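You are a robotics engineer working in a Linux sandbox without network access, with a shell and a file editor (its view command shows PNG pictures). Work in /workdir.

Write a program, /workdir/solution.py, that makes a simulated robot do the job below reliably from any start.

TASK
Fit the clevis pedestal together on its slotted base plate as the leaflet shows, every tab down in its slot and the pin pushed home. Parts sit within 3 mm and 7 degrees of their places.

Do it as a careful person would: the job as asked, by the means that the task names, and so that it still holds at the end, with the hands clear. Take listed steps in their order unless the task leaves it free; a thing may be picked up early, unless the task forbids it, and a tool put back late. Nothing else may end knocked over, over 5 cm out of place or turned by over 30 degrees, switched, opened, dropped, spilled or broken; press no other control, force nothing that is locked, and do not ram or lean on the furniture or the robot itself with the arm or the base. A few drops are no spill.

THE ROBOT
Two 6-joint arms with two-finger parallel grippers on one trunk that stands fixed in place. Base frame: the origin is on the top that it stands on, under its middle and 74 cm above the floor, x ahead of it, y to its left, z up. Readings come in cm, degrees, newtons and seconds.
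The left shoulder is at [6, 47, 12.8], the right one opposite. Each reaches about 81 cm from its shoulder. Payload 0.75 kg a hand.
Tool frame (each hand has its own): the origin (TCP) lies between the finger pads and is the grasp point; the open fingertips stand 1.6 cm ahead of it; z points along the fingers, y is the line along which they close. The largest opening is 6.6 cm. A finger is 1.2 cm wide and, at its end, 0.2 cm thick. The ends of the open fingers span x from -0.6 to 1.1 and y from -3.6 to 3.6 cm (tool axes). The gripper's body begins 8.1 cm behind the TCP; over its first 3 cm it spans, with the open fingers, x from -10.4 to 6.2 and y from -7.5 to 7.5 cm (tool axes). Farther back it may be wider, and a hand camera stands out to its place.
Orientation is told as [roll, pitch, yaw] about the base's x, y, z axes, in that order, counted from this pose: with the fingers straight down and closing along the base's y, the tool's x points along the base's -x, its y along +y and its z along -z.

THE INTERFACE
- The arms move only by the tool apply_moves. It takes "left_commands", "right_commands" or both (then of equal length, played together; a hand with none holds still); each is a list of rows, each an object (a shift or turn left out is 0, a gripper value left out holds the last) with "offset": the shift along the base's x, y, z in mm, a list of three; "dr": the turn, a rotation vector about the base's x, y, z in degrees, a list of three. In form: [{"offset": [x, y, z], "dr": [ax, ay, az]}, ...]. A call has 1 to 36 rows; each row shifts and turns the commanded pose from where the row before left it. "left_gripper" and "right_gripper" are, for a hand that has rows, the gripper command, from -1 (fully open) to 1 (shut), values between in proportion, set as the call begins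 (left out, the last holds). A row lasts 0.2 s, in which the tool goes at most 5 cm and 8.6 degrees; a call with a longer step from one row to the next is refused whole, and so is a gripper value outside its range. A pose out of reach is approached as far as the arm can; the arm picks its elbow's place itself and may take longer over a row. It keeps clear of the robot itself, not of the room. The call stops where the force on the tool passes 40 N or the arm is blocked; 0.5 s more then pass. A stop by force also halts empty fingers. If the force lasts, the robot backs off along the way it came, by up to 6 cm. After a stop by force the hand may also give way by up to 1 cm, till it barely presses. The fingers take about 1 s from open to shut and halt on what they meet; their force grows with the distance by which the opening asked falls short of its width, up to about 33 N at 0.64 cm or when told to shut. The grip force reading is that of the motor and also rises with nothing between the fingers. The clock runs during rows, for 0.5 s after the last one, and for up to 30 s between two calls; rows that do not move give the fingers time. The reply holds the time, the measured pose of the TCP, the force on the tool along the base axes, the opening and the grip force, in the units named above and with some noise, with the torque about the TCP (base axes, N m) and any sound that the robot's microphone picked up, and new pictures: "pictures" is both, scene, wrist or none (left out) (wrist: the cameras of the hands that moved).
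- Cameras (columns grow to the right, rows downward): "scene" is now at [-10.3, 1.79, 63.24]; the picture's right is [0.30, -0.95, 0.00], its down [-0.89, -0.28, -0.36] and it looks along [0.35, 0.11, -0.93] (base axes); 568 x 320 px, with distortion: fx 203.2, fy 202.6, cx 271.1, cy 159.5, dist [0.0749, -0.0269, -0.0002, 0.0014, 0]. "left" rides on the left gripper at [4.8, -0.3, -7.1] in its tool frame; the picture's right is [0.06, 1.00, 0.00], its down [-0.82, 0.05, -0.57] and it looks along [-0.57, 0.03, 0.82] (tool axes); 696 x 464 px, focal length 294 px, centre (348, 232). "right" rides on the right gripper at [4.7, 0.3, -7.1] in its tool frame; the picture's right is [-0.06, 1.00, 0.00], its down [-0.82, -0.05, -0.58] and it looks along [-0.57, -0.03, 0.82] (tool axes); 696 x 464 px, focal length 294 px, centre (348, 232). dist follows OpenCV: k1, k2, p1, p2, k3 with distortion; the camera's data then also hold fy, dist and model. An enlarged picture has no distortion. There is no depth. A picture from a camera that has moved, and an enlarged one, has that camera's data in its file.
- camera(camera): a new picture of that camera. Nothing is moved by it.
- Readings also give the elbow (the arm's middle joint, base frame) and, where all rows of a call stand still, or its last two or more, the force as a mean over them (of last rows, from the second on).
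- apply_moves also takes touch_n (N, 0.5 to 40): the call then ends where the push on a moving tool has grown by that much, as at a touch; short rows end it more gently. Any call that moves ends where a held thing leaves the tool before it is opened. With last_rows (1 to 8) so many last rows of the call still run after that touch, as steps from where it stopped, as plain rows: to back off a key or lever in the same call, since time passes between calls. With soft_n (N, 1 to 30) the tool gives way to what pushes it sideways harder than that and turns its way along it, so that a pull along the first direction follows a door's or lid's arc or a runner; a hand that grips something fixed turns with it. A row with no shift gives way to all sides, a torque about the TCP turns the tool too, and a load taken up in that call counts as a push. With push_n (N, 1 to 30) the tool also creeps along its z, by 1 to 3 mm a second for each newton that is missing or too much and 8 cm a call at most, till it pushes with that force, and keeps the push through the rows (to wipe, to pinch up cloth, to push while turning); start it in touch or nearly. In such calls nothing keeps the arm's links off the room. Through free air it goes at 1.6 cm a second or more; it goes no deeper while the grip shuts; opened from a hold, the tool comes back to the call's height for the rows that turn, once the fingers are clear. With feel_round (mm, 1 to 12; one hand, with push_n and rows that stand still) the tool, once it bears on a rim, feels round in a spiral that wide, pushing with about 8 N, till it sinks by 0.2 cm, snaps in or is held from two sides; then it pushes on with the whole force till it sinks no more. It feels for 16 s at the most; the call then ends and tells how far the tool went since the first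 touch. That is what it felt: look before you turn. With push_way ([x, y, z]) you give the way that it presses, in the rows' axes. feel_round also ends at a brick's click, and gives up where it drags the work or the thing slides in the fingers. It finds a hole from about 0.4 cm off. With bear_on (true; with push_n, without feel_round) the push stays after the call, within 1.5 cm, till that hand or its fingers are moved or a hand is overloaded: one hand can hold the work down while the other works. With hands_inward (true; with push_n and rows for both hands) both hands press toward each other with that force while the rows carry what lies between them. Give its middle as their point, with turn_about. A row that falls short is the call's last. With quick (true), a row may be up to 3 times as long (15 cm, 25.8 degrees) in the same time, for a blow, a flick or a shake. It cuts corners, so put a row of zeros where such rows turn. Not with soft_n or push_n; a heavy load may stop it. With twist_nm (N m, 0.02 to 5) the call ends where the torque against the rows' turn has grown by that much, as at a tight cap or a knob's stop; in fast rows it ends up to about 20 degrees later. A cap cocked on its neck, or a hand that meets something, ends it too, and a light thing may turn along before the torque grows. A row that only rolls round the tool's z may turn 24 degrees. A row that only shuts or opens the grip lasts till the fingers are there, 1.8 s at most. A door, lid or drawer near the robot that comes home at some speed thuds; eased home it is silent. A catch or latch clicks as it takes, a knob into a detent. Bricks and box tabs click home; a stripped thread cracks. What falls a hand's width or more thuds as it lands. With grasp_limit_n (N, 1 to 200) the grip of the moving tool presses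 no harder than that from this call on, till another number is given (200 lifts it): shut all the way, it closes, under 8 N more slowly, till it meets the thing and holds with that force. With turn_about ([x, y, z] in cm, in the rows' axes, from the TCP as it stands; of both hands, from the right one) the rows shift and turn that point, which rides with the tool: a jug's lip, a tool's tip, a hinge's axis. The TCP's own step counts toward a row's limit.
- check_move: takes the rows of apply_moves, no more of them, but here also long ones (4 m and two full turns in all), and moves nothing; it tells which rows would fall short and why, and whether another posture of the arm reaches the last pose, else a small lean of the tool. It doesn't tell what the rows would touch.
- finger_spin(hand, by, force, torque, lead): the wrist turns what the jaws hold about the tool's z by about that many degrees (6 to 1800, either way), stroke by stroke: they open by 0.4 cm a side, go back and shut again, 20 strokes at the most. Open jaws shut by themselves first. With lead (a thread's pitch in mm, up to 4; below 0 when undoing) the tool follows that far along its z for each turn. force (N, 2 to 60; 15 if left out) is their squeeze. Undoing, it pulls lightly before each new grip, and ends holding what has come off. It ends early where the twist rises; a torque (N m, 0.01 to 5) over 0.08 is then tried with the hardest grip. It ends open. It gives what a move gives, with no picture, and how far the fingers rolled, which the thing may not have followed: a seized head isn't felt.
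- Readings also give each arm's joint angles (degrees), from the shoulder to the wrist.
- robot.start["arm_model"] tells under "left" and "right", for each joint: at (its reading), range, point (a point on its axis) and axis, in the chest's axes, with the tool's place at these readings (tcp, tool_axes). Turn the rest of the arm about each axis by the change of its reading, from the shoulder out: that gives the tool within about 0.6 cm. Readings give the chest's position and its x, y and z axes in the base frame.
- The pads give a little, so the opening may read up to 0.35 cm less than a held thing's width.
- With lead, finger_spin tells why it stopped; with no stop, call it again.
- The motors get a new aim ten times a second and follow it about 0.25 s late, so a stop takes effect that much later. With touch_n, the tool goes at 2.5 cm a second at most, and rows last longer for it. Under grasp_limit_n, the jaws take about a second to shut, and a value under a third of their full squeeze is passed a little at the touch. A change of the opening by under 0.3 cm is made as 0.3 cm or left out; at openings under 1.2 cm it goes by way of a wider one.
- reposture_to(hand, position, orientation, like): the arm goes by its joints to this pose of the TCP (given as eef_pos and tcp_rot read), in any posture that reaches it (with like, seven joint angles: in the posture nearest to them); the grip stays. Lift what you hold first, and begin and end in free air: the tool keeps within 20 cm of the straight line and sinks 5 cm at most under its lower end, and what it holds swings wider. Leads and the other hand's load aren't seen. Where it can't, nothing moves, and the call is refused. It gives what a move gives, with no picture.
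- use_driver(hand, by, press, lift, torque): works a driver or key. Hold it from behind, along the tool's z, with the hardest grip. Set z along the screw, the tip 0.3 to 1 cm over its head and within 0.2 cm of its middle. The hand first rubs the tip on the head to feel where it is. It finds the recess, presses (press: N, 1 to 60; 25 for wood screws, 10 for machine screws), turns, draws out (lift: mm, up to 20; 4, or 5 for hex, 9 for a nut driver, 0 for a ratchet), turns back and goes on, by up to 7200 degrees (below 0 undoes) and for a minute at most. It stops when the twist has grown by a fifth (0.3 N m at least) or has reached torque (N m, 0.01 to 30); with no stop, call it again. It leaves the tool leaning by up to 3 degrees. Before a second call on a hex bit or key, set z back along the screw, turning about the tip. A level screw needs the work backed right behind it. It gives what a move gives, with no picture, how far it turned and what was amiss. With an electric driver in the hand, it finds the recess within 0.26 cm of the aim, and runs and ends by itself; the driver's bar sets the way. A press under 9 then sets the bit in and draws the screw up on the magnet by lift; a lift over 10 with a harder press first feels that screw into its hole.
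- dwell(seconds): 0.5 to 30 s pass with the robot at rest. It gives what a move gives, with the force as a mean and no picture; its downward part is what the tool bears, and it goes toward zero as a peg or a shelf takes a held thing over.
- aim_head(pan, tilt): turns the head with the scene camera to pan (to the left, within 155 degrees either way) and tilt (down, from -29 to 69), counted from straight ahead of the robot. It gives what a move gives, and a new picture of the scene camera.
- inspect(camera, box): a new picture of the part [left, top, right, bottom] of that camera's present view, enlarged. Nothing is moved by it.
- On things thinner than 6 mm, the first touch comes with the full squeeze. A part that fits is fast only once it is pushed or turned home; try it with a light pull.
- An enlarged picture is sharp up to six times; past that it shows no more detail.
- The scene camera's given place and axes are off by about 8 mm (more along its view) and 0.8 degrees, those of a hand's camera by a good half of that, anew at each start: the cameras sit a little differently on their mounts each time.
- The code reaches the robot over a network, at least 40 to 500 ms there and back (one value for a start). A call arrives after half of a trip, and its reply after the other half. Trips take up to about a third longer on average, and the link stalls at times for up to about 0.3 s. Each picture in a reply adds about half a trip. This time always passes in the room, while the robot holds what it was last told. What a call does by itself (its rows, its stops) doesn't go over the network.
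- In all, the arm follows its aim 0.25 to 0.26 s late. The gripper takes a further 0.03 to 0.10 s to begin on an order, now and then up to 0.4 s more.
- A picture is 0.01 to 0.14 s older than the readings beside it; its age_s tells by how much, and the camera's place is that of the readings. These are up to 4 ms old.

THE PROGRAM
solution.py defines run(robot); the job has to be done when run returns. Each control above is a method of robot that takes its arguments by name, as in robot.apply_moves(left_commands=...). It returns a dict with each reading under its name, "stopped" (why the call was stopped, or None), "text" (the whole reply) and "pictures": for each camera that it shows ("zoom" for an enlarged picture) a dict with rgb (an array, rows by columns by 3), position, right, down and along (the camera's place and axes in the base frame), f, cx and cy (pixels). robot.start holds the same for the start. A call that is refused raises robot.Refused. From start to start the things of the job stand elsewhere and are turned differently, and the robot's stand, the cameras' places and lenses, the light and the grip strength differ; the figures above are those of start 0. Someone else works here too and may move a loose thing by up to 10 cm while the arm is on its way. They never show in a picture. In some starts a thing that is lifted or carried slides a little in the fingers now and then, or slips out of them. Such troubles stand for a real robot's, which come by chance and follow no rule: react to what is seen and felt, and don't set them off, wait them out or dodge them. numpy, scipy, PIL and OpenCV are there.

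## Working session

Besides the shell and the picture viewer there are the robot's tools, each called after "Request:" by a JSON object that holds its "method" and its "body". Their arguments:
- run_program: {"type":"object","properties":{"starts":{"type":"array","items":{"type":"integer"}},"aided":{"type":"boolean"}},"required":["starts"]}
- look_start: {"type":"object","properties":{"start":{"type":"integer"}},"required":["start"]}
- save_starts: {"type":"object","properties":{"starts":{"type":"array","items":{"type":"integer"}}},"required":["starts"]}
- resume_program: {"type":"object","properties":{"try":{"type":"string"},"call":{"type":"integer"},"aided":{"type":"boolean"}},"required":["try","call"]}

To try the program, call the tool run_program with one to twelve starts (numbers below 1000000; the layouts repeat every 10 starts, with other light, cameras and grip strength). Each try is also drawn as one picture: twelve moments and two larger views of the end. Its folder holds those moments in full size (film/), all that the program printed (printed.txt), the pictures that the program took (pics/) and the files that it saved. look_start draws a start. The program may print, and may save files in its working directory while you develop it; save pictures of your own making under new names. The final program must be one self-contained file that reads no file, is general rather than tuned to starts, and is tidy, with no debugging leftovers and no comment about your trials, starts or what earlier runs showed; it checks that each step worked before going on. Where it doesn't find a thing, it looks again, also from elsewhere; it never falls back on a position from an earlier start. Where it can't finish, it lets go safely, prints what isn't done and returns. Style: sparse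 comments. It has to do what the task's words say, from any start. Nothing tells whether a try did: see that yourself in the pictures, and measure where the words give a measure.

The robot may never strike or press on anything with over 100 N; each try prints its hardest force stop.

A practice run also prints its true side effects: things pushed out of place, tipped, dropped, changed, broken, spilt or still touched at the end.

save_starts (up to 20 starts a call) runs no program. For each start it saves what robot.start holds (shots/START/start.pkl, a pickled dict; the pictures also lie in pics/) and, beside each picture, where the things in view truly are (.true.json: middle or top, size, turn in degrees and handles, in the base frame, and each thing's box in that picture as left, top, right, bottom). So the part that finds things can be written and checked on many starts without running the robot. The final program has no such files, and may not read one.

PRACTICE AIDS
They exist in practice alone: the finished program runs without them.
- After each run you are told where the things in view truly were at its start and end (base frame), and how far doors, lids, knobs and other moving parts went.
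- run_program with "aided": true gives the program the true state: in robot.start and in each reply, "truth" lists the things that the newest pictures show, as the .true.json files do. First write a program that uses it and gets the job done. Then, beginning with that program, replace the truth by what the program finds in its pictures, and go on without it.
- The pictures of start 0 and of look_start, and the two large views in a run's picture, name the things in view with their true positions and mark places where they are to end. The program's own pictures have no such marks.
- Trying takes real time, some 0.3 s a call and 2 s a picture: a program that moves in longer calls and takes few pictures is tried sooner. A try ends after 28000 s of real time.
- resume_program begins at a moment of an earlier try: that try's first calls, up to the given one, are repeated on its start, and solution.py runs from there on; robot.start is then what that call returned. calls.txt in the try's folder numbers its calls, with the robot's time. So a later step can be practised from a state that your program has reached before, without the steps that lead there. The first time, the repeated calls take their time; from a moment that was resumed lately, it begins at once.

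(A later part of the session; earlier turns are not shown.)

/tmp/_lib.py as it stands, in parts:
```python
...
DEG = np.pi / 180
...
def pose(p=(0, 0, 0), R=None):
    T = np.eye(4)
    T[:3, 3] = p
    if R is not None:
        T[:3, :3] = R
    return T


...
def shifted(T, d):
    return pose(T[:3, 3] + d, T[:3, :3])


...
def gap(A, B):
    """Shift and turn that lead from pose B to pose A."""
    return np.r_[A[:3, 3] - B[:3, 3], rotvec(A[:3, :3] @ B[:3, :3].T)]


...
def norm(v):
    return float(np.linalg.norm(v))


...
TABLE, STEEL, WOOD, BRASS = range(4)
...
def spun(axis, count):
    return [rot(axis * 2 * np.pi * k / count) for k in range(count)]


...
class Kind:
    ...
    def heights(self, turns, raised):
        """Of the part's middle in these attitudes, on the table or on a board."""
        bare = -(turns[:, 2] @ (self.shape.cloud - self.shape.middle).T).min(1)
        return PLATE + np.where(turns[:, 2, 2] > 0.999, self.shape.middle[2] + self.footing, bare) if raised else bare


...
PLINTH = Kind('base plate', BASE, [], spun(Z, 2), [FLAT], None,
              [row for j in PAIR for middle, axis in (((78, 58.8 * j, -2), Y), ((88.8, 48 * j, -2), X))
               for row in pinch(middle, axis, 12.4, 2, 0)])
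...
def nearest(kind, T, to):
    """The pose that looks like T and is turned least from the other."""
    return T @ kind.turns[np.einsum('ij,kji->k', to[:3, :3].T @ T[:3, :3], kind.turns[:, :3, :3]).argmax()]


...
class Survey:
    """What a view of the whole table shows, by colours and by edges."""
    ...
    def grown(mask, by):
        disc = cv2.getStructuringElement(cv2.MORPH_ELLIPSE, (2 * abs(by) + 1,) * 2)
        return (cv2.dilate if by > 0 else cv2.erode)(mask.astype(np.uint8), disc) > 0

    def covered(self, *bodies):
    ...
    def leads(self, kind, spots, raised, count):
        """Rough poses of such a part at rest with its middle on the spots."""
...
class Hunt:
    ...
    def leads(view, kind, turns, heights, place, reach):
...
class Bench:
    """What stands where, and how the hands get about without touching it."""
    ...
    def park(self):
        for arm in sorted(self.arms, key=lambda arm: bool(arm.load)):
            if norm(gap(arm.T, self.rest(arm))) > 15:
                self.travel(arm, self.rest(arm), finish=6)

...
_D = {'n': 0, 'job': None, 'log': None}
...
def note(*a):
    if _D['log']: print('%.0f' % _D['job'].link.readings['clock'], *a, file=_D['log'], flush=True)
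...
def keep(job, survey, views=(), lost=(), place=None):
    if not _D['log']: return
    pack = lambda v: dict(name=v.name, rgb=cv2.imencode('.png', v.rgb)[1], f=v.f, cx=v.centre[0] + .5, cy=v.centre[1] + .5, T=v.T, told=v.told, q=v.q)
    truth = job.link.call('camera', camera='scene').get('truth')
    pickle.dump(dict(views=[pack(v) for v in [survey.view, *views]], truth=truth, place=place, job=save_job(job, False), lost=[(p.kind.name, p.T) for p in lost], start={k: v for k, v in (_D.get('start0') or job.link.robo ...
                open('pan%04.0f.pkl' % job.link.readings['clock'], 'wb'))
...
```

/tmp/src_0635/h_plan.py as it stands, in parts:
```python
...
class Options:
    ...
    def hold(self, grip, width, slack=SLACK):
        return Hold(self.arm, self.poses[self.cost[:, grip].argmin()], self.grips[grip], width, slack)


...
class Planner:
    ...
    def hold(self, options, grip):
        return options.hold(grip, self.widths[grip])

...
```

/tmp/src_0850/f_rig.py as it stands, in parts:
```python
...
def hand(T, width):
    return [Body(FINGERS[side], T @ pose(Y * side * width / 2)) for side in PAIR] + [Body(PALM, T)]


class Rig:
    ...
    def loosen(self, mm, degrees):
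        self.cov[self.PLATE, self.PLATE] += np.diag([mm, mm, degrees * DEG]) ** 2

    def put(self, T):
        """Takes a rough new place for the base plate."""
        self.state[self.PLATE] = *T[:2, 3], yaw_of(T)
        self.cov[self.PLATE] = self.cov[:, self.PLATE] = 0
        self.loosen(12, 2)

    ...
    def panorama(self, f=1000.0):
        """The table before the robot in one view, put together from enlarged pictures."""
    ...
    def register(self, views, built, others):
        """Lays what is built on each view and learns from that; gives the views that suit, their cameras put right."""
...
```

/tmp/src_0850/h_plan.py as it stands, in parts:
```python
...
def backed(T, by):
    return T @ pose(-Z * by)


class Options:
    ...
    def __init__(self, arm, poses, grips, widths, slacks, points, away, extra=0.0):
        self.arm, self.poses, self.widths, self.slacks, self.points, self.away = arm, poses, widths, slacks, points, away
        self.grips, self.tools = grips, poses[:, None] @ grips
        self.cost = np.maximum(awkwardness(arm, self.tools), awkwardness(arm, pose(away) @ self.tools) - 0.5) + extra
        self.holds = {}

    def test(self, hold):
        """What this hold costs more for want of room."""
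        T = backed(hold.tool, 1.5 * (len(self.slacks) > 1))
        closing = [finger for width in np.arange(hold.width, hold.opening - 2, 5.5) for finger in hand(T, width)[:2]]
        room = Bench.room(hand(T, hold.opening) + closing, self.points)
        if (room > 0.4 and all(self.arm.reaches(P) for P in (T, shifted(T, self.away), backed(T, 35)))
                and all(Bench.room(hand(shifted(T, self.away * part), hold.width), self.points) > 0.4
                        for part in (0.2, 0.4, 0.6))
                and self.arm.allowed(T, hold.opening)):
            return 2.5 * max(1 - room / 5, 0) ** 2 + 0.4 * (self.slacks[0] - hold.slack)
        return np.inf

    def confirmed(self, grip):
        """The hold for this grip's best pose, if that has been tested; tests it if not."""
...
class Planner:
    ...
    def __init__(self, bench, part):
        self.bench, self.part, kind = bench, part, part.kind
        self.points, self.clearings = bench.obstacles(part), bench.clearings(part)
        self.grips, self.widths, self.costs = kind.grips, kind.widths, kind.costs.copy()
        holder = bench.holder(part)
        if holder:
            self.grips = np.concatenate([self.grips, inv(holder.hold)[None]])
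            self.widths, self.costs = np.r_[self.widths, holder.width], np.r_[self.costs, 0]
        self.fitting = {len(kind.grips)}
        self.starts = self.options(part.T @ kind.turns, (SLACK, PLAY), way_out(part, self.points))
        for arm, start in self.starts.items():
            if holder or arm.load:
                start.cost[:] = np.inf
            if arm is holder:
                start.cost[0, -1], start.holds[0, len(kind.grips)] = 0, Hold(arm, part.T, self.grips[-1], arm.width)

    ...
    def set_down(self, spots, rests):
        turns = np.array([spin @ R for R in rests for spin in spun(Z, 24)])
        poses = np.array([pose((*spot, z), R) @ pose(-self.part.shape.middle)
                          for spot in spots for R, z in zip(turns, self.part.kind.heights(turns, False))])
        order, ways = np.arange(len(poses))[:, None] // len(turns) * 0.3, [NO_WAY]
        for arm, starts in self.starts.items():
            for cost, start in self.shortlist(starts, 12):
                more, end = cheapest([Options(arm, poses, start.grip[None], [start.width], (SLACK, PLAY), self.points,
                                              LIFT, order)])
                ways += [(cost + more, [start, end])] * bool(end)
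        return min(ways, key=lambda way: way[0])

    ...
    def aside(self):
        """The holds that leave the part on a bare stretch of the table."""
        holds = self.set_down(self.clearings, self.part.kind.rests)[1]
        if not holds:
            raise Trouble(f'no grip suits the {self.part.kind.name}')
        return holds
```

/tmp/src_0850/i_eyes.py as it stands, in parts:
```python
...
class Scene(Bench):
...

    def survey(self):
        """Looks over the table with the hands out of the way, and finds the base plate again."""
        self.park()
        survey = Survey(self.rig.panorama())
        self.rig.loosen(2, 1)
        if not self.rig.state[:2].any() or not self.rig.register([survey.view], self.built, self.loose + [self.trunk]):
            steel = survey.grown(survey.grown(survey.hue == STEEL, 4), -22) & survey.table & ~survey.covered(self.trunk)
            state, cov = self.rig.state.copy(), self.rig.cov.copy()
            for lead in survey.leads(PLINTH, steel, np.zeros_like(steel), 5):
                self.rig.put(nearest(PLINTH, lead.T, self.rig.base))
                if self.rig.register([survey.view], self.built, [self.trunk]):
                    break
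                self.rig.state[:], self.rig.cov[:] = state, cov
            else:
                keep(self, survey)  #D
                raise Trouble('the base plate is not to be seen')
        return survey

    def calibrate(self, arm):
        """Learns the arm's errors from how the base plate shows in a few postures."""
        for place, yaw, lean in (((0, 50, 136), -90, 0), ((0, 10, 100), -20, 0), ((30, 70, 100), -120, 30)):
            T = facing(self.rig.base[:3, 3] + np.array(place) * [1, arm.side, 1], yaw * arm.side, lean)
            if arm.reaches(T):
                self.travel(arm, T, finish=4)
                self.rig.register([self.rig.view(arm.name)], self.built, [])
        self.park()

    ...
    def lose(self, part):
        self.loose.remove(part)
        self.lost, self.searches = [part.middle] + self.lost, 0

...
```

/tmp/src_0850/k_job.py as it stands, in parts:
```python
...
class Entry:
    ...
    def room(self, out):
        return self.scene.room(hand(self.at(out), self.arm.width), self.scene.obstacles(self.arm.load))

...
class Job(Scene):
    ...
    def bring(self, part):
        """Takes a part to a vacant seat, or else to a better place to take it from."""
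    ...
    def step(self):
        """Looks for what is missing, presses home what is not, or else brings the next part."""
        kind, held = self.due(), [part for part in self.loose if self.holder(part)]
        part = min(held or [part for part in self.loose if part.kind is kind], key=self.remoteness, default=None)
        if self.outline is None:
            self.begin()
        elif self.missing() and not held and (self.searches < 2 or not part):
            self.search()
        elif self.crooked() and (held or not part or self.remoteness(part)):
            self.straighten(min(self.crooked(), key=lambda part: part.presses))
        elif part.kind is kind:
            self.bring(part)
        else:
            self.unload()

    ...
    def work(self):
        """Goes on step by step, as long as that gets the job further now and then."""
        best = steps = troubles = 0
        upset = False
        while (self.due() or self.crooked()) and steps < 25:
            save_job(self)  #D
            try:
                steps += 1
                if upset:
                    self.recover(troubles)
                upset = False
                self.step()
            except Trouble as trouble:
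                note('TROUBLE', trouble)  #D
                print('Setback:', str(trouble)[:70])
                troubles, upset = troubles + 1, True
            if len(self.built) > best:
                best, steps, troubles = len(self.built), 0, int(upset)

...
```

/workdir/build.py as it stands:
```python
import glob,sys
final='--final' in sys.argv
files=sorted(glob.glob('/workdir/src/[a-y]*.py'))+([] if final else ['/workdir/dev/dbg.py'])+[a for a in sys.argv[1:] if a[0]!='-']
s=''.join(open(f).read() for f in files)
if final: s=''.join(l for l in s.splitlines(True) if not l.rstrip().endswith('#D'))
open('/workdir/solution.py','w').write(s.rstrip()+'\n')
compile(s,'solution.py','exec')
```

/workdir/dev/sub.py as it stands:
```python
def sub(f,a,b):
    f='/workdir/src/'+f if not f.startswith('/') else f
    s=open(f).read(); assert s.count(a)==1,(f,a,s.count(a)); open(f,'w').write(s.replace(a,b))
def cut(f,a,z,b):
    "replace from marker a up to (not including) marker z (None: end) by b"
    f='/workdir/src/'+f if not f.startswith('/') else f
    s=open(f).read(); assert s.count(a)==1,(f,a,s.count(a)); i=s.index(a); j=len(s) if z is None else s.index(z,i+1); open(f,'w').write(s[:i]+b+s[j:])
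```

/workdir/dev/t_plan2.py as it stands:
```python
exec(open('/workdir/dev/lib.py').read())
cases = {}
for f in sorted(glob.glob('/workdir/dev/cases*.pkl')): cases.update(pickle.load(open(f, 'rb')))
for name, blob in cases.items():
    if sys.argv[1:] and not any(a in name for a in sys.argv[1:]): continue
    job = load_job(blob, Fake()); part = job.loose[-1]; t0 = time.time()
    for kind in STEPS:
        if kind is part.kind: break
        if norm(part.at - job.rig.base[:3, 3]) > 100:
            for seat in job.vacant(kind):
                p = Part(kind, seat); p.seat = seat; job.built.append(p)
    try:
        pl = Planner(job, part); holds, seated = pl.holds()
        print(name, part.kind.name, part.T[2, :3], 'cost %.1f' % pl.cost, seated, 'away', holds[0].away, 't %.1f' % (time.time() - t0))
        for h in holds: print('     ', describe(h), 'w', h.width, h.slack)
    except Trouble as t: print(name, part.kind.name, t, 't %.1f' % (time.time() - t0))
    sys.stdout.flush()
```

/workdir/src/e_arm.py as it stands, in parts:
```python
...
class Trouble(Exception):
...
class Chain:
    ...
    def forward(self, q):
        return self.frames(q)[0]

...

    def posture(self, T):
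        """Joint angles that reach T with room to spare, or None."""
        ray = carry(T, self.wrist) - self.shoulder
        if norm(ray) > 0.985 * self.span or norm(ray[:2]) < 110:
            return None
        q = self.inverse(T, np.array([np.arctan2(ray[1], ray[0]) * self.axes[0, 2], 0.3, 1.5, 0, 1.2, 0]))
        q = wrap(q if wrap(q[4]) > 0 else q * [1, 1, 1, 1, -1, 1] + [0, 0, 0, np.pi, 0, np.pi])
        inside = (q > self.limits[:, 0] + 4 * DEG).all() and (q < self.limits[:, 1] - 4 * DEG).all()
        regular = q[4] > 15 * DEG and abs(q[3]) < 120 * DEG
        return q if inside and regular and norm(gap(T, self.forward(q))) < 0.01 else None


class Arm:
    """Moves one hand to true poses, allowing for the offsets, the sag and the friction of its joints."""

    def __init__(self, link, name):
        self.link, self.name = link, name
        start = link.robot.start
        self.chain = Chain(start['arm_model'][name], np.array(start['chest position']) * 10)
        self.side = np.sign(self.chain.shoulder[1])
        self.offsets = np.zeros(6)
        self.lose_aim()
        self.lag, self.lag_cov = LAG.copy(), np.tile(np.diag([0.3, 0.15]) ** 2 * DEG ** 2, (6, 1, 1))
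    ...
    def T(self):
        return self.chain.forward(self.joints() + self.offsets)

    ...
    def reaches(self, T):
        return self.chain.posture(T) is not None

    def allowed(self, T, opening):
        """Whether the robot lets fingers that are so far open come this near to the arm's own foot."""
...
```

```bash
cd /workdir && cat src/d_vision.py src/f_rig.py
```

```text
# ---------------------------------------------------------------- seeing

BINS = 8


def camera_pose(picture):
    axes = np.array([picture['right'], picture['down'], picture['along']]).T
    return pose(np.array(picture['position']) * 10, Rotation.from_matrix(axes).as_matrix())


class View:
    """A picture, its camera and its edges."""

    def __init__(self, picture, name=''):
        self.name, self.q, self.hands, self.rgb = name, None, [], np.ascontiguousarray(picture['rgb'])
        self.f, self.centre = picture['f'], np.array([picture['cx'], picture['cy']]) - 0.5
        self.told = self.T = camera_pose(picture)
        self.size = np.array(self.rgb.shape[1::-1])
        tone = cv2.GaussianBlur(self.rgb.astype(np.float32), (0, 0), 0.7)
        self.gx = cv2.Scharr(tone, cv2.CV_32F, 1, 0, scale=1 / 32)
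        self.gy = cv2.Scharr(tone, cv2.CV_32F, 0, 1, scale=1 / 32)
        light = cv2.blur(cv2.cvtColor(tone, cv2.COLOR_RGB2GRAY), (5, 5)) + 60
        self.faint = np.maximum(0.007 * light, 2.7 * np.median(np.linalg.norm(self.gx[::3, ::3], axis=2)))
        self.worth, self._distances = np.ones_like(self.faint), None

    @property
    def eye(self):
        return self.T[:3, 3]

    def put(self, T):
        self.hands = [Body(body.shape, T @ inv(self.T) @ body.T) for body in self.hands]
        self.T = T

    def project(self, points):
        p = carry(inv(self.T), points)
        return p[..., :2] / np.maximum(p[..., 2:], 1) * self.f + self.centre

    def on_plane(self, pixel, z):
        pixel = np.asarray(pixel, float)
        ray = np.concatenate([(pixel - self.centre) / self.f, np.ones_like(pixel[..., :1])], -1) @ self.T[:3, :3].T
        return self.eye + ray * (z - self.eye[2]) / ray[..., 2:]

    def discount(self, strokes):
        """Makes the edges under these strokes count for less."""
        before, self._distances = self.distances(), None
        self.worth = cv2.polylines(self.worth.copy(), strokes.round().astype(np.int32), False, 0.4, 3)
        self._distances = np.minimum(self.distances(), before + 3)

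    def distances(self):
        """For each direction of edge, every pixel's distance to the nearest such edge."""
        if self._distances is None:
            add = np.ones((1, 3), np.float32)
            xx, yy, xy = (cv2.transform(a * b, add) for a, b in
                          ((self.gx, self.gx), (self.gy, self.gy), (self.gx, self.gy)))
            angle = 0.5 * np.arctan2(2 * xy, xx - yy)
            shading = cv2.transform(sum(cv2.GaussianBlur(g, (0, 0), 3) ** 2 for g in (self.gx, self.gy)), add)
            strength = (np.hypot(xx - yy, 2 * xy) ** 0.5 - shading ** 0.5).clip(0) * (110 / self.faint)
            edge = cv2.Canny((strength * np.cos(angle)).astype(np.int16), (strength * np.sin(angle)).astype(np.int16),
                             90, 170, L2gradient=True) > 0
            rows, cols = np.nonzero(edge & (self.worth == 1))
            maps = []
            for k in range(BINS):
                alike = np.abs(wrap(angle[rows, cols] - k * np.pi / BINS, np.pi)) < 0.9 * np.pi / BINS
                clear = np.ones(edge.shape, np.uint8)
                clear[rows[alike], cols[alike]] = 0
                maps.append(cv2.distanceTransform(clear, cv2.DIST_L2, 3))
            self._distances = np.minimum(np.array(maps), 99)
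        return self._distances

    def crossings(self, pixels, normals, reach, count=3):
        """Offsets and weights of the clearest edges along each normal."""
        steps = np.arange(-reach - 1, reach + 1.5, 0.5)
        along = normals[:, ::-1] * [-1, 1]
        grid = (pixels[:, None, None] + along[:, None, None] * np.array([-1.0, 0, 1])[:, None, None]
                + normals[:, None, None] * steps[:, None]).astype(np.float32).reshape(len(pixels), -1, 2)
        gx, gy = (cv2.remap(g, grid, None, cv2.INTER_CUBIC).reshape(len(pixels), 3, -1, 3).mean(1)
                  for g in (self.gx, self.gy))
        nx, ny = normals[:, 0, None, None], normals[:, 1, None, None]
        across = np.linalg.norm(gx * nx + gy * ny, axis=2)
        askew = np.linalg.norm(gx * ny - gy * nx, axis=2)[:, 1:-1]
        a, b, c = across[:, :-2], across[:, 1:-1], across[:, 2:]
        nearby = cv2.dilate(across, np.ones((1, 13), np.uint8))[:, 1:-1]
        height = np.where((b > a) & (b >= c) & (b > 1.5 * askew) & (b > 0.3 * nearby), b, 0)
        offset = steps[1:-1] + 0.25 * (a - c) / np.minimum(a - 2 * b + c, -1e-9) * (height > 0)
        best = np.argsort(-height, axis=1)[:, :count]
        u, v = pixels.clip(0, self.size - 1).astype(int).T
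        height = (np.take_along_axis(height, best, 1) / self.faint[v, u, None]) ** 3
        return np.take_along_axis(offset, best, 1), self.worth[v, u, None] * height / (height + 1)


class Trace:
    """The visible edge points of some bodies in one view, and how they move with the bodies."""

    def __init__(self, view, bodies, others, limit=900):
        self.view = view
        parts = []
        for body in bodies:
            p, t, length = body.shape.outline(carry(inv(body.T), view.eye))
            parts.append(np.c_[carry(body.T, p), t @ body.T[:3, :3].T, length])
        rows = np.vstack(parts)
        pixels = view.project(rows[:, :3])
        ahead = (rows[:, :3] - view.eye) @ view.T[:3, 2] > 15
        rows = rows[ahead & (pixels > 4).all(1) & (pixels < view.size - 5).all(1)]
        for body in [*bodies, *view.hands, *others]:
            if len(rows):
                rows = rows[~body.hides(view.eye, rows[:, :3])]
        if len(rows) > limit:
            rows = rows[np.random.default_rng(0).choice(len(rows), limit, replace=False)]
        self.points, self.tangents = rows[:, :3], rows[:, 3:6]
        along = view.project(self.points + self.tangents * rows[:, 6:]) - view.project(self.points)
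        self.weights = np.minimum(np.linalg.norm(along, axis=1) / 4, 1)

    def place(self, move, pivot):
        """Pixels, normals, weights and the pixels' derivatives by a twist about the pivot."""
        view = self.view
        points = carry(move, self.points)
        R = view.T[:3, :3]
        p = (points - view.eye) @ R
        depth = np.maximum(p[:, 2:], 5)
        flat = p[:, :2] / depth
        shift = (R.T[None, :2] - flat[:, :, None] * R[:, 2]) * (view.f / depth)[:, :, None]
        along = np.einsum('nij,nj->ni', shift, self.tangents @ move[:3, :3].T)
        rates = np.concatenate([shift, np.cross((points - pivot)[:, None], shift)], axis=2)
        return flat * view.f + view.centre, unit(along)[:, ::-1] * [1, -1], self.weights, rates


class Fit:
    """A motion that lays models on their pictures, with the amount of edge that it matches out of their extent."""

    def __init__(self, move, z, cov, amounts=(), extents=()):
        self.move, self.cov, self.amount, self.extent = move, cov, sum(amounts), sum(extents)
        self.share, self.shares = self.amount / (self.extent + 1e-9), np.divide(amounts, extents)
        self.score = self.amount - 0.7 * z @ z
        self.z = z  #D


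def guesses(traces, S, pivot, count, rounds=5, crowd=1200):
    """Distinct promising motions, by annealed sampling on the edge distance maps."""
    rng = np.random.default_rng(1)
    data = []
    for trace in traces:
        pixels, normals, weights, rates = trace.place(np.eye(4), pivot)
        pick = rng.permutation(len(pixels))[:200]
        bins = np.round(np.arctan2(normals[pick, 1], normals[pick, 0]) * BINS / np.pi).astype(int) % BINS
        data.append((trace.view, pixels[pick].astype(np.float32), (rates[pick] @ S).astype(np.float32), bins,
                     (weights[pick] * len(pixels) / len(pick)).astype(np.float32)))
    total = sum(d[4].sum() for d in data)
    metric = sum(np.einsum('nik,nil,n->kl', d[2], d[2], d[4]) for d in data) / total
    gains, ways = np.linalg.eigh(metric)
    gains = np.sqrt(np.maximum(gains, 1e-9))

    def cost(z, cap):
        value = 0.004 * (z ** 2).sum(1)
        for view, pixels, rates, bins, weights in data:
            u, v = ((pixels[:, k] + z.astype(np.float32) @ rates[:, k].T + 0.5).clip(0, view.size[k] - 1)
                    .astype(np.int32) for k in (0, 1))
            found = view.distances().ravel()[(bins * view.size[1] + v) * view.size[0] + u]
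            value += np.minimum(found, cap) @ weights / (cap * total)
        return value

    z = rng.normal(size=(2 * crowd, S.shape[1])) * 1.2
    z[0] = 0
    for k, cap in enumerate(np.geomspace(np.clip(0.7 * gains.max(), 3, 14), 2.5, rounds)):
        z = z[np.argsort(cost(z, cap))[:400]]
        seen, kept = z @ ways * gains, []
        free = np.ones(len(z), bool)
        while free.any() and len(kept) < (count if k == rounds - 1 else 24):
            kept.append(int(free.argmax()))
            free &= np.linalg.norm(seen - seen[kept[-1]], axis=1) > 0.6 * cap
        z = z[kept]
        if k < rounds - 1:
            noise = rng.normal(size=(crowd, len(gains))) * np.minimum(0.25 * cap / gains, 0.6) @ ways.T
            z = np.vstack([z, z[(len(z) * rng.random(crowd) ** 1.5).astype(int)] + noise])
    return list(z)


def polish(traces, S, pivot, z):
    """Robust least squares on the edges near the guess z."""
    for reach, widths in ((5, (2.2, 1.6, 1.2)), (3, (1.0, 0.8, 0.7, 0.6))):
        rates, offsets, strengths, weights = [], [], [], []
        for trace in traces:
            pixels, normals, w, rate = trace.place(motion(S @ z, pivot), pivot + (S @ z)[:3])
            found = trace.view.crossings(pixels, normals, reach)
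            rates.append(np.einsum('ni,nij->nj', normals, rate) @ S)
            offsets.append(found[0])
            strengths.append(found[1])
            weights.append(w)
        ends = np.cumsum([len(w) for w in weights])[:-1]
        rates, offsets, strengths, weights = map(np.concatenate, (rates, offsets, strengths, weights))
        step = np.zeros_like(z)
        for width in widths:
            near = strengths * np.exp(-0.5 * ((offsets - (rates @ step)[:, None]) / width) ** 2)
            belief = near / (near.sum(1, keepdims=True) + 0.2) * weights[:, None] * 0.4 / width ** 2
            info = rates.T @ (rates * belief.sum(1)[:, None]) + np.eye(len(z))
            step = np.linalg.solve(info, rates.T @ (belief * offsets).sum(1) - z)
        z = z + step
    match = weights * (strengths * np.exp(-0.5 * ((offsets - (rates @ step)[:, None]) / 0.9) ** 2)).max(1)
    amounts, extents = ([part.sum() for part in np.split(values, ends)] for values in (match, weights))
    return Fit(motion(S @ z, pivot), z, S @ np.linalg.inv(info) @ S.T, amounts, extents)


def fit(views, bodies, others, S, pivot=None, tries=4, **search):
    """The motion of the bodies, within the spread S, that suits all views best."""
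    pivot = bodies[0].at.copy() if pivot is None else pivot
    others = [body for body in others if body not in bodies]
    traces = [t for t in (Trace(view, bodies, others) for view in views) if len(t.points) > 5]
    zero = np.zeros(S.shape[1])
    if not traces:
        return Fit(np.eye(4), zero, S @ S.T)
    starts = [zero] + (guesses(traces, S, pivot, tries, **search) if tries else [])
    return max((polish(traces, S, pivot, z) for z in starts), key=lambda found: found.score)


# ---------------------------------------------------------------- the hands and the cameras

FINGER = (block(-2, 7.4, 0, 2.8, 16, 15.9) + block(-22.7, 19.3, 5.5, 27.5, -42, -42.1),
          block(-27, 28, 6, 28, -49, -60) + block(-22.7, 19.3, 6, 28, -42, -81))
FINGER_EDGES = ([(15.14, 19.8, -22), (7.37, 3.6, 16)], [(7.37, 0, 16), (-1.97, 0, 16), (-21.96, 5.43, -40)],
                [(5.74, 4.95, -25), (8.34, 7.28, -41)])
FINGERS = {side: Shape(*(Hull(np.array(piece) * [1, side, 1]) for piece in FINGER)) for side in PAIR}
PALM = Shape(Hull(block(-34, 40, -76, 76, -80, -108)), Hull(block(25, 62, -12, 12, -66, -90)),
             Hull(block(-38, 38, -40, 40, -106, -240)), Hull(block(-114, -30, -24, 24, -104, -152)))
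FOREARM = Shape(Hull(block(-40, 40, -40, 40, -30, 200)))


def hand(T, width):
    return [Body(FINGERS[side], T @ pose(Y * side * width / 2)) for side in PAIR] + [Body(PALM, T)]


class Rig:
    """Keeps track of the base plate, of the joints' offsets and of how the cameras sit on their mounts."""
    PLATE = slice(0, 3)
    MOUNT = {'scene': slice(3, 9), 'left': slice(9, 15), 'right': slice(15, 21)}
    OFFSETS = {'left': slice(21, 27), 'right': slice(27, 33)}

    def __init__(self, link, arms):
        self.link, self.arms = link, {arm.name: arm for arm in arms}
        mount, offsets = np.r_[2.5, 3, 6, [0.35 * DEG] * 3], np.array([0.8, 0.8, 0.8, 2.5, 2.5, 2.5]) * DEG
        sigma = np.r_[0, 0, 0, 5, 5, 10, [0.6 * DEG] * 3, mount, mount, offsets, offsets]
        self.state, self.cov = np.zeros(len(sigma)), np.diag(sigma ** 2)
        self.lenses = dict(link.robot.start['pictures'])
        self.mounts = {arm.name: inv(arm.told()) @ camera_pose(self.lenses[arm.name]) for arm in arms}
        for arm in arms:
            arm.offsets = self.state[self.OFFSETS[arm.name]]

    @property
    def base(self):
        return level(*self.state[:2], PLATE, self.state[2])

    def loosen(self, mm, degrees):
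        self.cov[self.PLATE, self.PLATE] += np.diag([mm, mm, degrees * DEG]) ** 2

    def put(self, T):
        """Takes a rough new place for the base plate."""
        self.state[self.PLATE] = *T[:2, 3], yaw_of(T)
        self.cov[self.PLATE] = self.cov[:, self.PLATE] = 0
        self.loosen(12, 2)

    def seating(self, name):
        return motion(self.state[self.MOUNT[name]], np.zeros(3))

    def camera(self, name, T=None):
        if name == 'scene':
            return camera_pose(self.lenses[name]) @ self.seating(name)
        return (self.arms[name].T if T is None else T) @ self.mounts[name] @ self.seating(name)

    def hands(self):
        return [body for arm in self.arms.values() for body in hand(arm.T, arm.width)]

    def zoom(self, name, middle, width):
        """An enlarged picture; its middle and width are given in focal lengths."""
        lens = self.lenses[name]
        size = np.array(lens['rgb'].shape[1::-1])
        half = size / 2 * np.clip(width * lens['f'] / size[0], 0.14, 1)
        k1, k2 = lens.get('dist', (0, 0))[:2]
        r2 = min(middle @ middle, 1.5)
        middle = (middle * (1 + k1 * r2 + k2 * r2 ** 2) * lens['f'] + [lens['cx'], lens['cy']]).clip(half, size - half)
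        corners = np.r_[middle - half, middle + half].round().astype(int).tolist()
        return self.link.call('inspect', camera=name, box=corners)['pictures']['zoom']

    def panorama(self, f=1000.0):
        """The table before the robot in one view, put together from enlarged pictures."""
        self.lenses['scene'] = self.link.call('aim_head', pan=0, tilt=69)['pictures']['scene']
        p = carry(inv(self.camera('scene')), block(-40, 440, -460, 500, 0, 0))
        low, high = (p[:, :2] / p[:, 2:]).min(0), (p[:, :2] / p[:, 2:]).max(0)
        size, centre = tuple(((high - low) * f).astype(int)), -low * f
        total = 0
        for part in product((1 / 8, 3 / 8, 5 / 8, 7 / 8), (1 / 6, 3 / 6, 5 / 6)):
            tile = self.zoom('scene', low + (high - low) * part, 0.33 * (high - low)[0])
            rows, cols = (np.bartlett(n + 2)[1:-1] ** 3 for n in tile['rgb'].shape[:2])
            layers = np.dstack([tile['rgb'], np.ones(tile['rgb'].shape[:2])]) * np.outer(rows, cols)[..., None]
            scale = f / tile['f']
            shift = centre - 0.5 - scale * (np.array([tile['cx'], tile['cy']]) - 0.5)
            total += cv2.warpAffine(layers.astype(np.float32), np.c_[scale * np.eye(2), shift], size)
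        rgb = (total[..., :3] / np.maximum(total[..., 3:], 1e-30)).round().astype(np.uint8)
        view = View(dict(tile, rgb=rgb, f=f, cx=centre[0], cy=centre[1]), 'scene')
        view.T, view.hands = self.placed(view), self.hands()
        return view

    def view(self, name, around=None, span=None):
        """A new picture, enlarged so that it is span wide at the given point."""
        if around is None:
            picture = self.link.call('camera', camera=name)['pictures'][name]
        else:
            p = carry(inv(self.camera(name)), around)
            picture = self.zoom(name, p[:2] / max(p[2], 20), span / max(p[2], 20))
        view = View(picture, name)
        if name != 'scene':
            view.q = self.arms[name].joints(view.told @ inv(self.mounts[name]))
        view.T, view.hands = self.placed(view), self.hands()
        return view

    def placed(self, view):
        return view.told @ self.seating('scene') if view.name == 'scene' else self.camera(view.name, self.tool(view))

    def tool(self, view):
        arm = self.arms[view.name]
        return arm.chain.forward(view.q + arm.offsets)

    def sight_fingers(self, arm):
        """Finds the camera's place on the hand from where the open fingers show."""
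        view = self.view(arm.name)
        view.T, view.hands = self.mounts[arm.name], []
        edges = Shape(*(Wire((np.array(line) + Y * arm.width / 2) * [1, side, 1])
                        for line in FINGER_EDGES for side in PAIR))
        found = fit([view], [Body(edges, np.eye(4))], [], spread((2.5, 3, 6), 0.35, view.T), view.eye)
        if found.share > 0.7:
            mount, back = self.MOUNT[arm.name], np.kron(np.eye(2), view.T[:3, :3].T)
            self.state[mount] = gap(inv(view.T) @ inv(found.move) @ view.T, np.eye(4))
            self.cov[mount, mount] = back @ found.cov @ back.T + np.diag([0.4, 0.4, 1.0, *[0.15 * DEG] * 3]) ** 2
        return found.share > 0.7

    def rates(self, view, pivot):
        """How the base plate seems to move in this view with each of the unknowns."""
        def twists(T):
            R = T[:3, :3]
            return np.block([[R, np.cross(R.T, pivot - T[:3, 3]).T], [0 * R, R]])

        H = np.zeros((6, len(self.state)))
        H[:, self.PLATE] = twists(pose(self.base[:3, 3]))[:, [0, 1, 5]]
        H[:, self.MOUNT[view.name]] = -twists(view.T)
        if view.name != 'scene':
            arm = self.arms[view.name]
            H[:, self.OFFSETS[view.name]] = -arm.chain.twists(view.q + arm.offsets, pivot)
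        return H

    def register(self, views, built, others):
        """Lays what is built on each view and learns from that; gives the views that suit, their cameras put right."""
        good = []
        for view in views:
            base = self.base
            view.put(self.placed(view))
            pivot, H = base[:3, 3], self.rates(view, base[:3, 3])
            prior = H @ self.cov @ H.T + np.diag([0.4] * 3 + [0.1 * DEG] * 3) ** 2
            found = fit([view], [Body(body.shape, base @ body.T) for body in built], others,
                        np.linalg.cholesky(prior), pivot, crowd=2000, rounds=6)
            note('   register', view.name, '%.2f %.0f' % (found.share, found.amount), found.z)  #D
            if found.share < 0.42 or found.amount < 60:
                continue
            gain = self.cov @ H.T @ np.linalg.inv(prior)
            self.state += gain @ gap(found.move @ base, base)
            self.cov -= gain @ (prior - found.cov) @ gain.T
            if view.name != 'scene':
                offsets = self.OFFSETS[view.name]
                self.cov[offsets, offsets] += np.eye(6) * (0.03 * DEG) ** 2
            good.append((view, inv(found.move @ base) @ view.T))
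        for view, T in good:
            view.put(self.base @ T)
        return [view for view, _ in good]
```

```bash
cd /workdir && python - <<'E'
exec(open('/workdir/dev/sub.py').read())
sub('e_arm.py','''    def posture(self, T):
''','''    def leeway(self, q):
        """How far the joints are from their limits and from a straight or twisted wrist."""
        limits = min((q - self.limits[:, 0]).min(), (self.limits[:, 1] - q).min())
        return min(limits - 4 * DEG, q[4] - 15 * DEG, 120 * DEG - abs(q[3]))

    def posture(self, T):
''')
cut('e_arm.py','''        inside = (q > self.limits[:, 0] + 4 * DEG)''','''

class Arm:''','''        return q if self.leeway(q) > 0 and norm(gap(T, self.forward(q))) < 0.01 else None
''')
sub('h_plan.py',"        self.holds = {}\n","        self.holds, self.least = {}, 0.4\n")
cut('h_plan.py','''        if (room > 0.4 and all(''','''        return np.inf

    def confirmed''','''        if (room > self.least and all(self.arm.reaches(P) for P in (T, shifted(T, self.away), backed(T, 35)))
                and all(Bench.room(hand(shifted(T, self.away * part), hold.width), self.points) > self.least
                        for part in (0.2, 0.4, 0.6))
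                and self.arm.allowed(T, hold.opening)):
            wants = 1 - np.array([room / 5, self.arm.chain.leeway(self.arm.chain.posture(T)) / (12 * DEG)])
            return 2.5 * (wants.clip(0) ** 2).sum() + 0.4 * (self.slacks[0] - hold.slack)
''')
sub('h_plan.py','''        for arm, start in self.starts.items():
            if holder or arm.load:''','''        for arm, start in self.starts.items():
            start.least -= 1.2 * np.clip(part.tries - 1, 0, 3)
            if holder or arm.load:''')
sub('h_plan.py','''        turns = np.array([spin @ R for R in rests for spin in spun(Z, 24)])
        poses = np.array([pose((*spot, z), R) @ pose(-self.part.shape.middle)
                          for spot in spots for R, z in zip(turns, self.part.kind.heights(turns, False))])
''','''        kind = self.part.kind
        turns = np.concatenate([spin @ R @ kind.turns[:, :3, :3] for R in rests for spin in spun(Z, 24)])
        turns = turns[np.unique(turns.round(3) + 0.0, axis=0, return_index=True)[1]]
        poses = np.array([pose((*spot, z), R) @ pose(-kind.shape.middle)
                          for spot in spots for R, z in zip(turns, kind.heights(turns, False))])
''')
cut('h_plan.py','''        """The holds that leave the part on a bare stretch of the table."""''',None,'''        """The holds that leave the part on a bare stretch of the table: at rest, or else tilted as it is."""
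        for rests in (self.part.kind.rests, [self.part.T[:3, :3]]):
            if holds := self.set_down(self.clearings, rests)[1]:
                return holds
        raise Trouble(f'no grip suits the {self.part.kind.name}')


''')
sub('f_rig.py','''    def panorama(self, f=1000.0):''','''    def panorama(self, pan, f=1000.0):''')
sub('f_rig.py',"pan=0, tilt=69","pan=pan, tilt=69")
cut('i_eyes.py','''    def survey(self):''','''    def calibrate(''','''    def find_base(self, survey):
        """Whether the base plate shows where it was, or else where something looks like it."""
        self.rig.loosen(2, 1)
        if self.rig.state[:2].any() and self.rig.register([survey.view], self.built, self.loose + [self.trunk]):
            return True
        steel = survey.grown(survey.grown(survey.hue == STEEL, 4), -22) & survey.table & ~survey.covered(self.trunk)
        state, cov = self.rig.state.copy(), self.rig.cov.copy()
        for lead in survey.leads(PLINTH, steel, np.zeros_like(steel), 5):
            self.rig.put(nearest(PLINTH, lead.T, self.rig.base))
            if self.rig.register([survey.view], self.built, [self.trunk]):
                return True
            self.rig.state[:], self.rig.cov[:] = state, cov
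        keep(self, survey)  #D
        return False

    def survey(self):
        """Looks over the table with the hands out of the way, and finds the base plate again."""
        self.park()
        for pan in (0, 25, -25):
            survey = Survey(self.rig.panorama(pan))
            if self.find_base(survey):
                return survey
        raise Trouble('the base plate is not to be seen')

''')
sub('k_job.py','''        elif part.kind is kind:
            self.bring(part)
''','''        elif part.tries > 5 and not held:
            self.lose(part)
        elif part.kind is kind:
            self.bring(part)
''')
sub('k_job.py','''            except Trouble as trouble:
                note('TROUBLE', trouble)  #D
                print('Setback:', str(trouble)[:70])
''','''            except (Trouble, ValueError, IndexError) as trouble:
                note('TROUBLE', trouble, '' if isinstance(trouble, Trouble) else __import__('traceback').format_exc())  #D
                print('Setback:', trouble)
''')
E
python dev/t_dead.py; python dev/t_plan2.py 17/pan0256; grep -h STOP runs/030_start4*/log.txt | cut -d' ' -f2- | sort | uniq -c | sort -rn | head
```

```text
load 1.8283860683441162 [('long web', 5808), ('cross web', 3624), ('end gusset', 2976), ('threaded boss', 288), ('top plate', 5448), ('clevis lug', 3648), ('clevis pin', 384)]
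030_start42 top plate 1 [-0.01  0.32  0.95] cost 5.9 True away [ 0.  0. 40.] t 15.8
      | l tip[13. -0.  2.] at[116. 193.  31.] z[ 0.32  0.01 -0.95] face-90 w 56.0 8.0
      | l tip[13. -0.  2.] at[146. -63.  73.] z[-0.  0. -1.] face-92 w 56.0 3.5
030_start45 end gusset 1 [-0.09  0.89 -0.45] cost 15.8 True away [ 0.  0. 40.] t 18.1
      | l tip[0. 1. 1.] at[ 38. 204.  38.] z[-0.21 -0.12 -0.97] face-130 w 40.0 8.0
      | l tip[0. 1. 1.] at[274.  27.  59.] z[ 0.   -0.91 -0.42] face-90 w 40.0 8.0
      | r tip[ 8.  0. 10.] at[285.  -9.  59.] z[ 0.    0.91 -0.42] face-0 w 5.0 8.0
      | r tip[ 8.  0. 10.] at[161.  94.  32.] z[ 0.  0. -1.] face83 w 5.0 3.5
030_start47 end gusset 1 [-0.39  0.87 -0.31] cost 7.5 True away [ 0.  0. 40.] t 29.1
      | l tip[-6.  1. 19.] at[101. 245.  31.] z[-0.17 -0.08 -0.98] face4 w 57.26825748732971 8.0
      | l tip[-6.  1. 19.] at[251. 223.  65.] z[-0.   -0.85 -0.52] face158 w 57.26825748732971 8.0
      | r tip[ 5.  0. 12.] at[261. 195.  60.] z[ 0.    0.85 -0.52] face163 w 5.0 8.0
      | r tip[ 5.  0. 12.] at[140. -78.  34.] z[ 0.07  0.25 -0.97] face75 w 5.0 3.5
      4     STOP apply_moves stopped in row 2 (left hand): it sank and bears again, or is held from two sides; the commanded pose is now the measured one
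      3     STOP apply_moves stopped in row 2 (right hand): it sank and bears again, or is held from two sides; the commanded pose is now the measured one
      1     STOP apply_moves stopped in row 5 (right hand): the held thing left the tool; the commanded pose is now the measured one
      1     STOP apply_moves stopped in row 5 (left hand): the held thing left the tool; the commanded pose is now the measured oneTraceback (most recent call last):
  File "/workdir/dev/t_plan2.py", line 13, in <module>
    pl = Planner(job, part); holds, seated = pl.holds()
  File "/tmp/_lib.py", line 1650, in __init__
    start.least -= 1.2 * np.clip(part.tries - 1, 0, 3)
                                 ^^^^^^^^^^
AttributeError: 'Part' object has no attribute 'tries'
```

```bash
cd /workdir && sed -i 's/part = job.loose\[-1\]; t0 = time.time()/part = job.loose[-1]; t0 = time.time(); part.tries = int(os.environ.get("TRIES", 1))/' dev/t_plan2.py && for t in 1 2 3; do TRIES=$t python dev/t_plan2.py 17/pan0256; done; ls runs/028_start17 | grep -E "hunt|pan" | head -20
```

```text
17/pan0256.pkl cross web no grip suits the cross web t 21.5
17/pan0256.pkl cross web [-0.    0.84  0.54] cost 13.8 True away [ 0.  0. 40.] t 33.2
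      | r tip[50.  0. 10.] at[ 195. -287.   34.] z[-0.5   0.73 -0.47] face26 w 5.0 8.0
      | r tip[50.  0. 10.] at[206. -64.  28.] z[-0.48  0.13 -0.87] face-15 w 5.0 3.5
17/pan0256.pkl cross web [-0.    0.84  0.54] cost 12.4 True away [ 0.  0. 40.] t 58.8
      | r tip[-24.   1.  25.] at[ 167. -282.   47.] z[-0.34 -0.55 -0.76] face-5 w 50.250979268234786 8.0
      | r tip[-24.   1.  25.] at[ 229. -134.   75.] z[-0.    0.72 -0.69] face-175 w 50.250979268234786 8.0
      | l tip[ 2.  0. 33.] at[ 254. -100.   75.] z[-0.   -0.72 -0.69] face-166 w 5.0 8.0
      | l tip[ 2.  0. 33.] at[172.  39.  55.] z[ 0.  0. -1.] face-15 w 5.0 3.5
pan0067.pkl
pan0256.pkl
pan0377.pkl
pan0457.pkl
pan0508.pkl
pan0557.pkl
pan0606.pkl
pan0702.pkl
pan0775.pkl
```

```bash
cd /workdir && cat > /tmp/cfg0.py <<'E'
_D['cap'] = 3000
E
python build.py /tmp/cfg0.py && python dev/lint.py | head -30
```

```text
unused in hides {'eye'}
unused in enter {'attempt'}
attr? 701 part sum
once: ['persistent_load', 'base64', 'reducer_override', 'load_job', 'os', 'persistent_id']
long: [409, 420, 1162, 1486, 1556, 2427, 2436, 2442, 2444, 2448, 2481]
```

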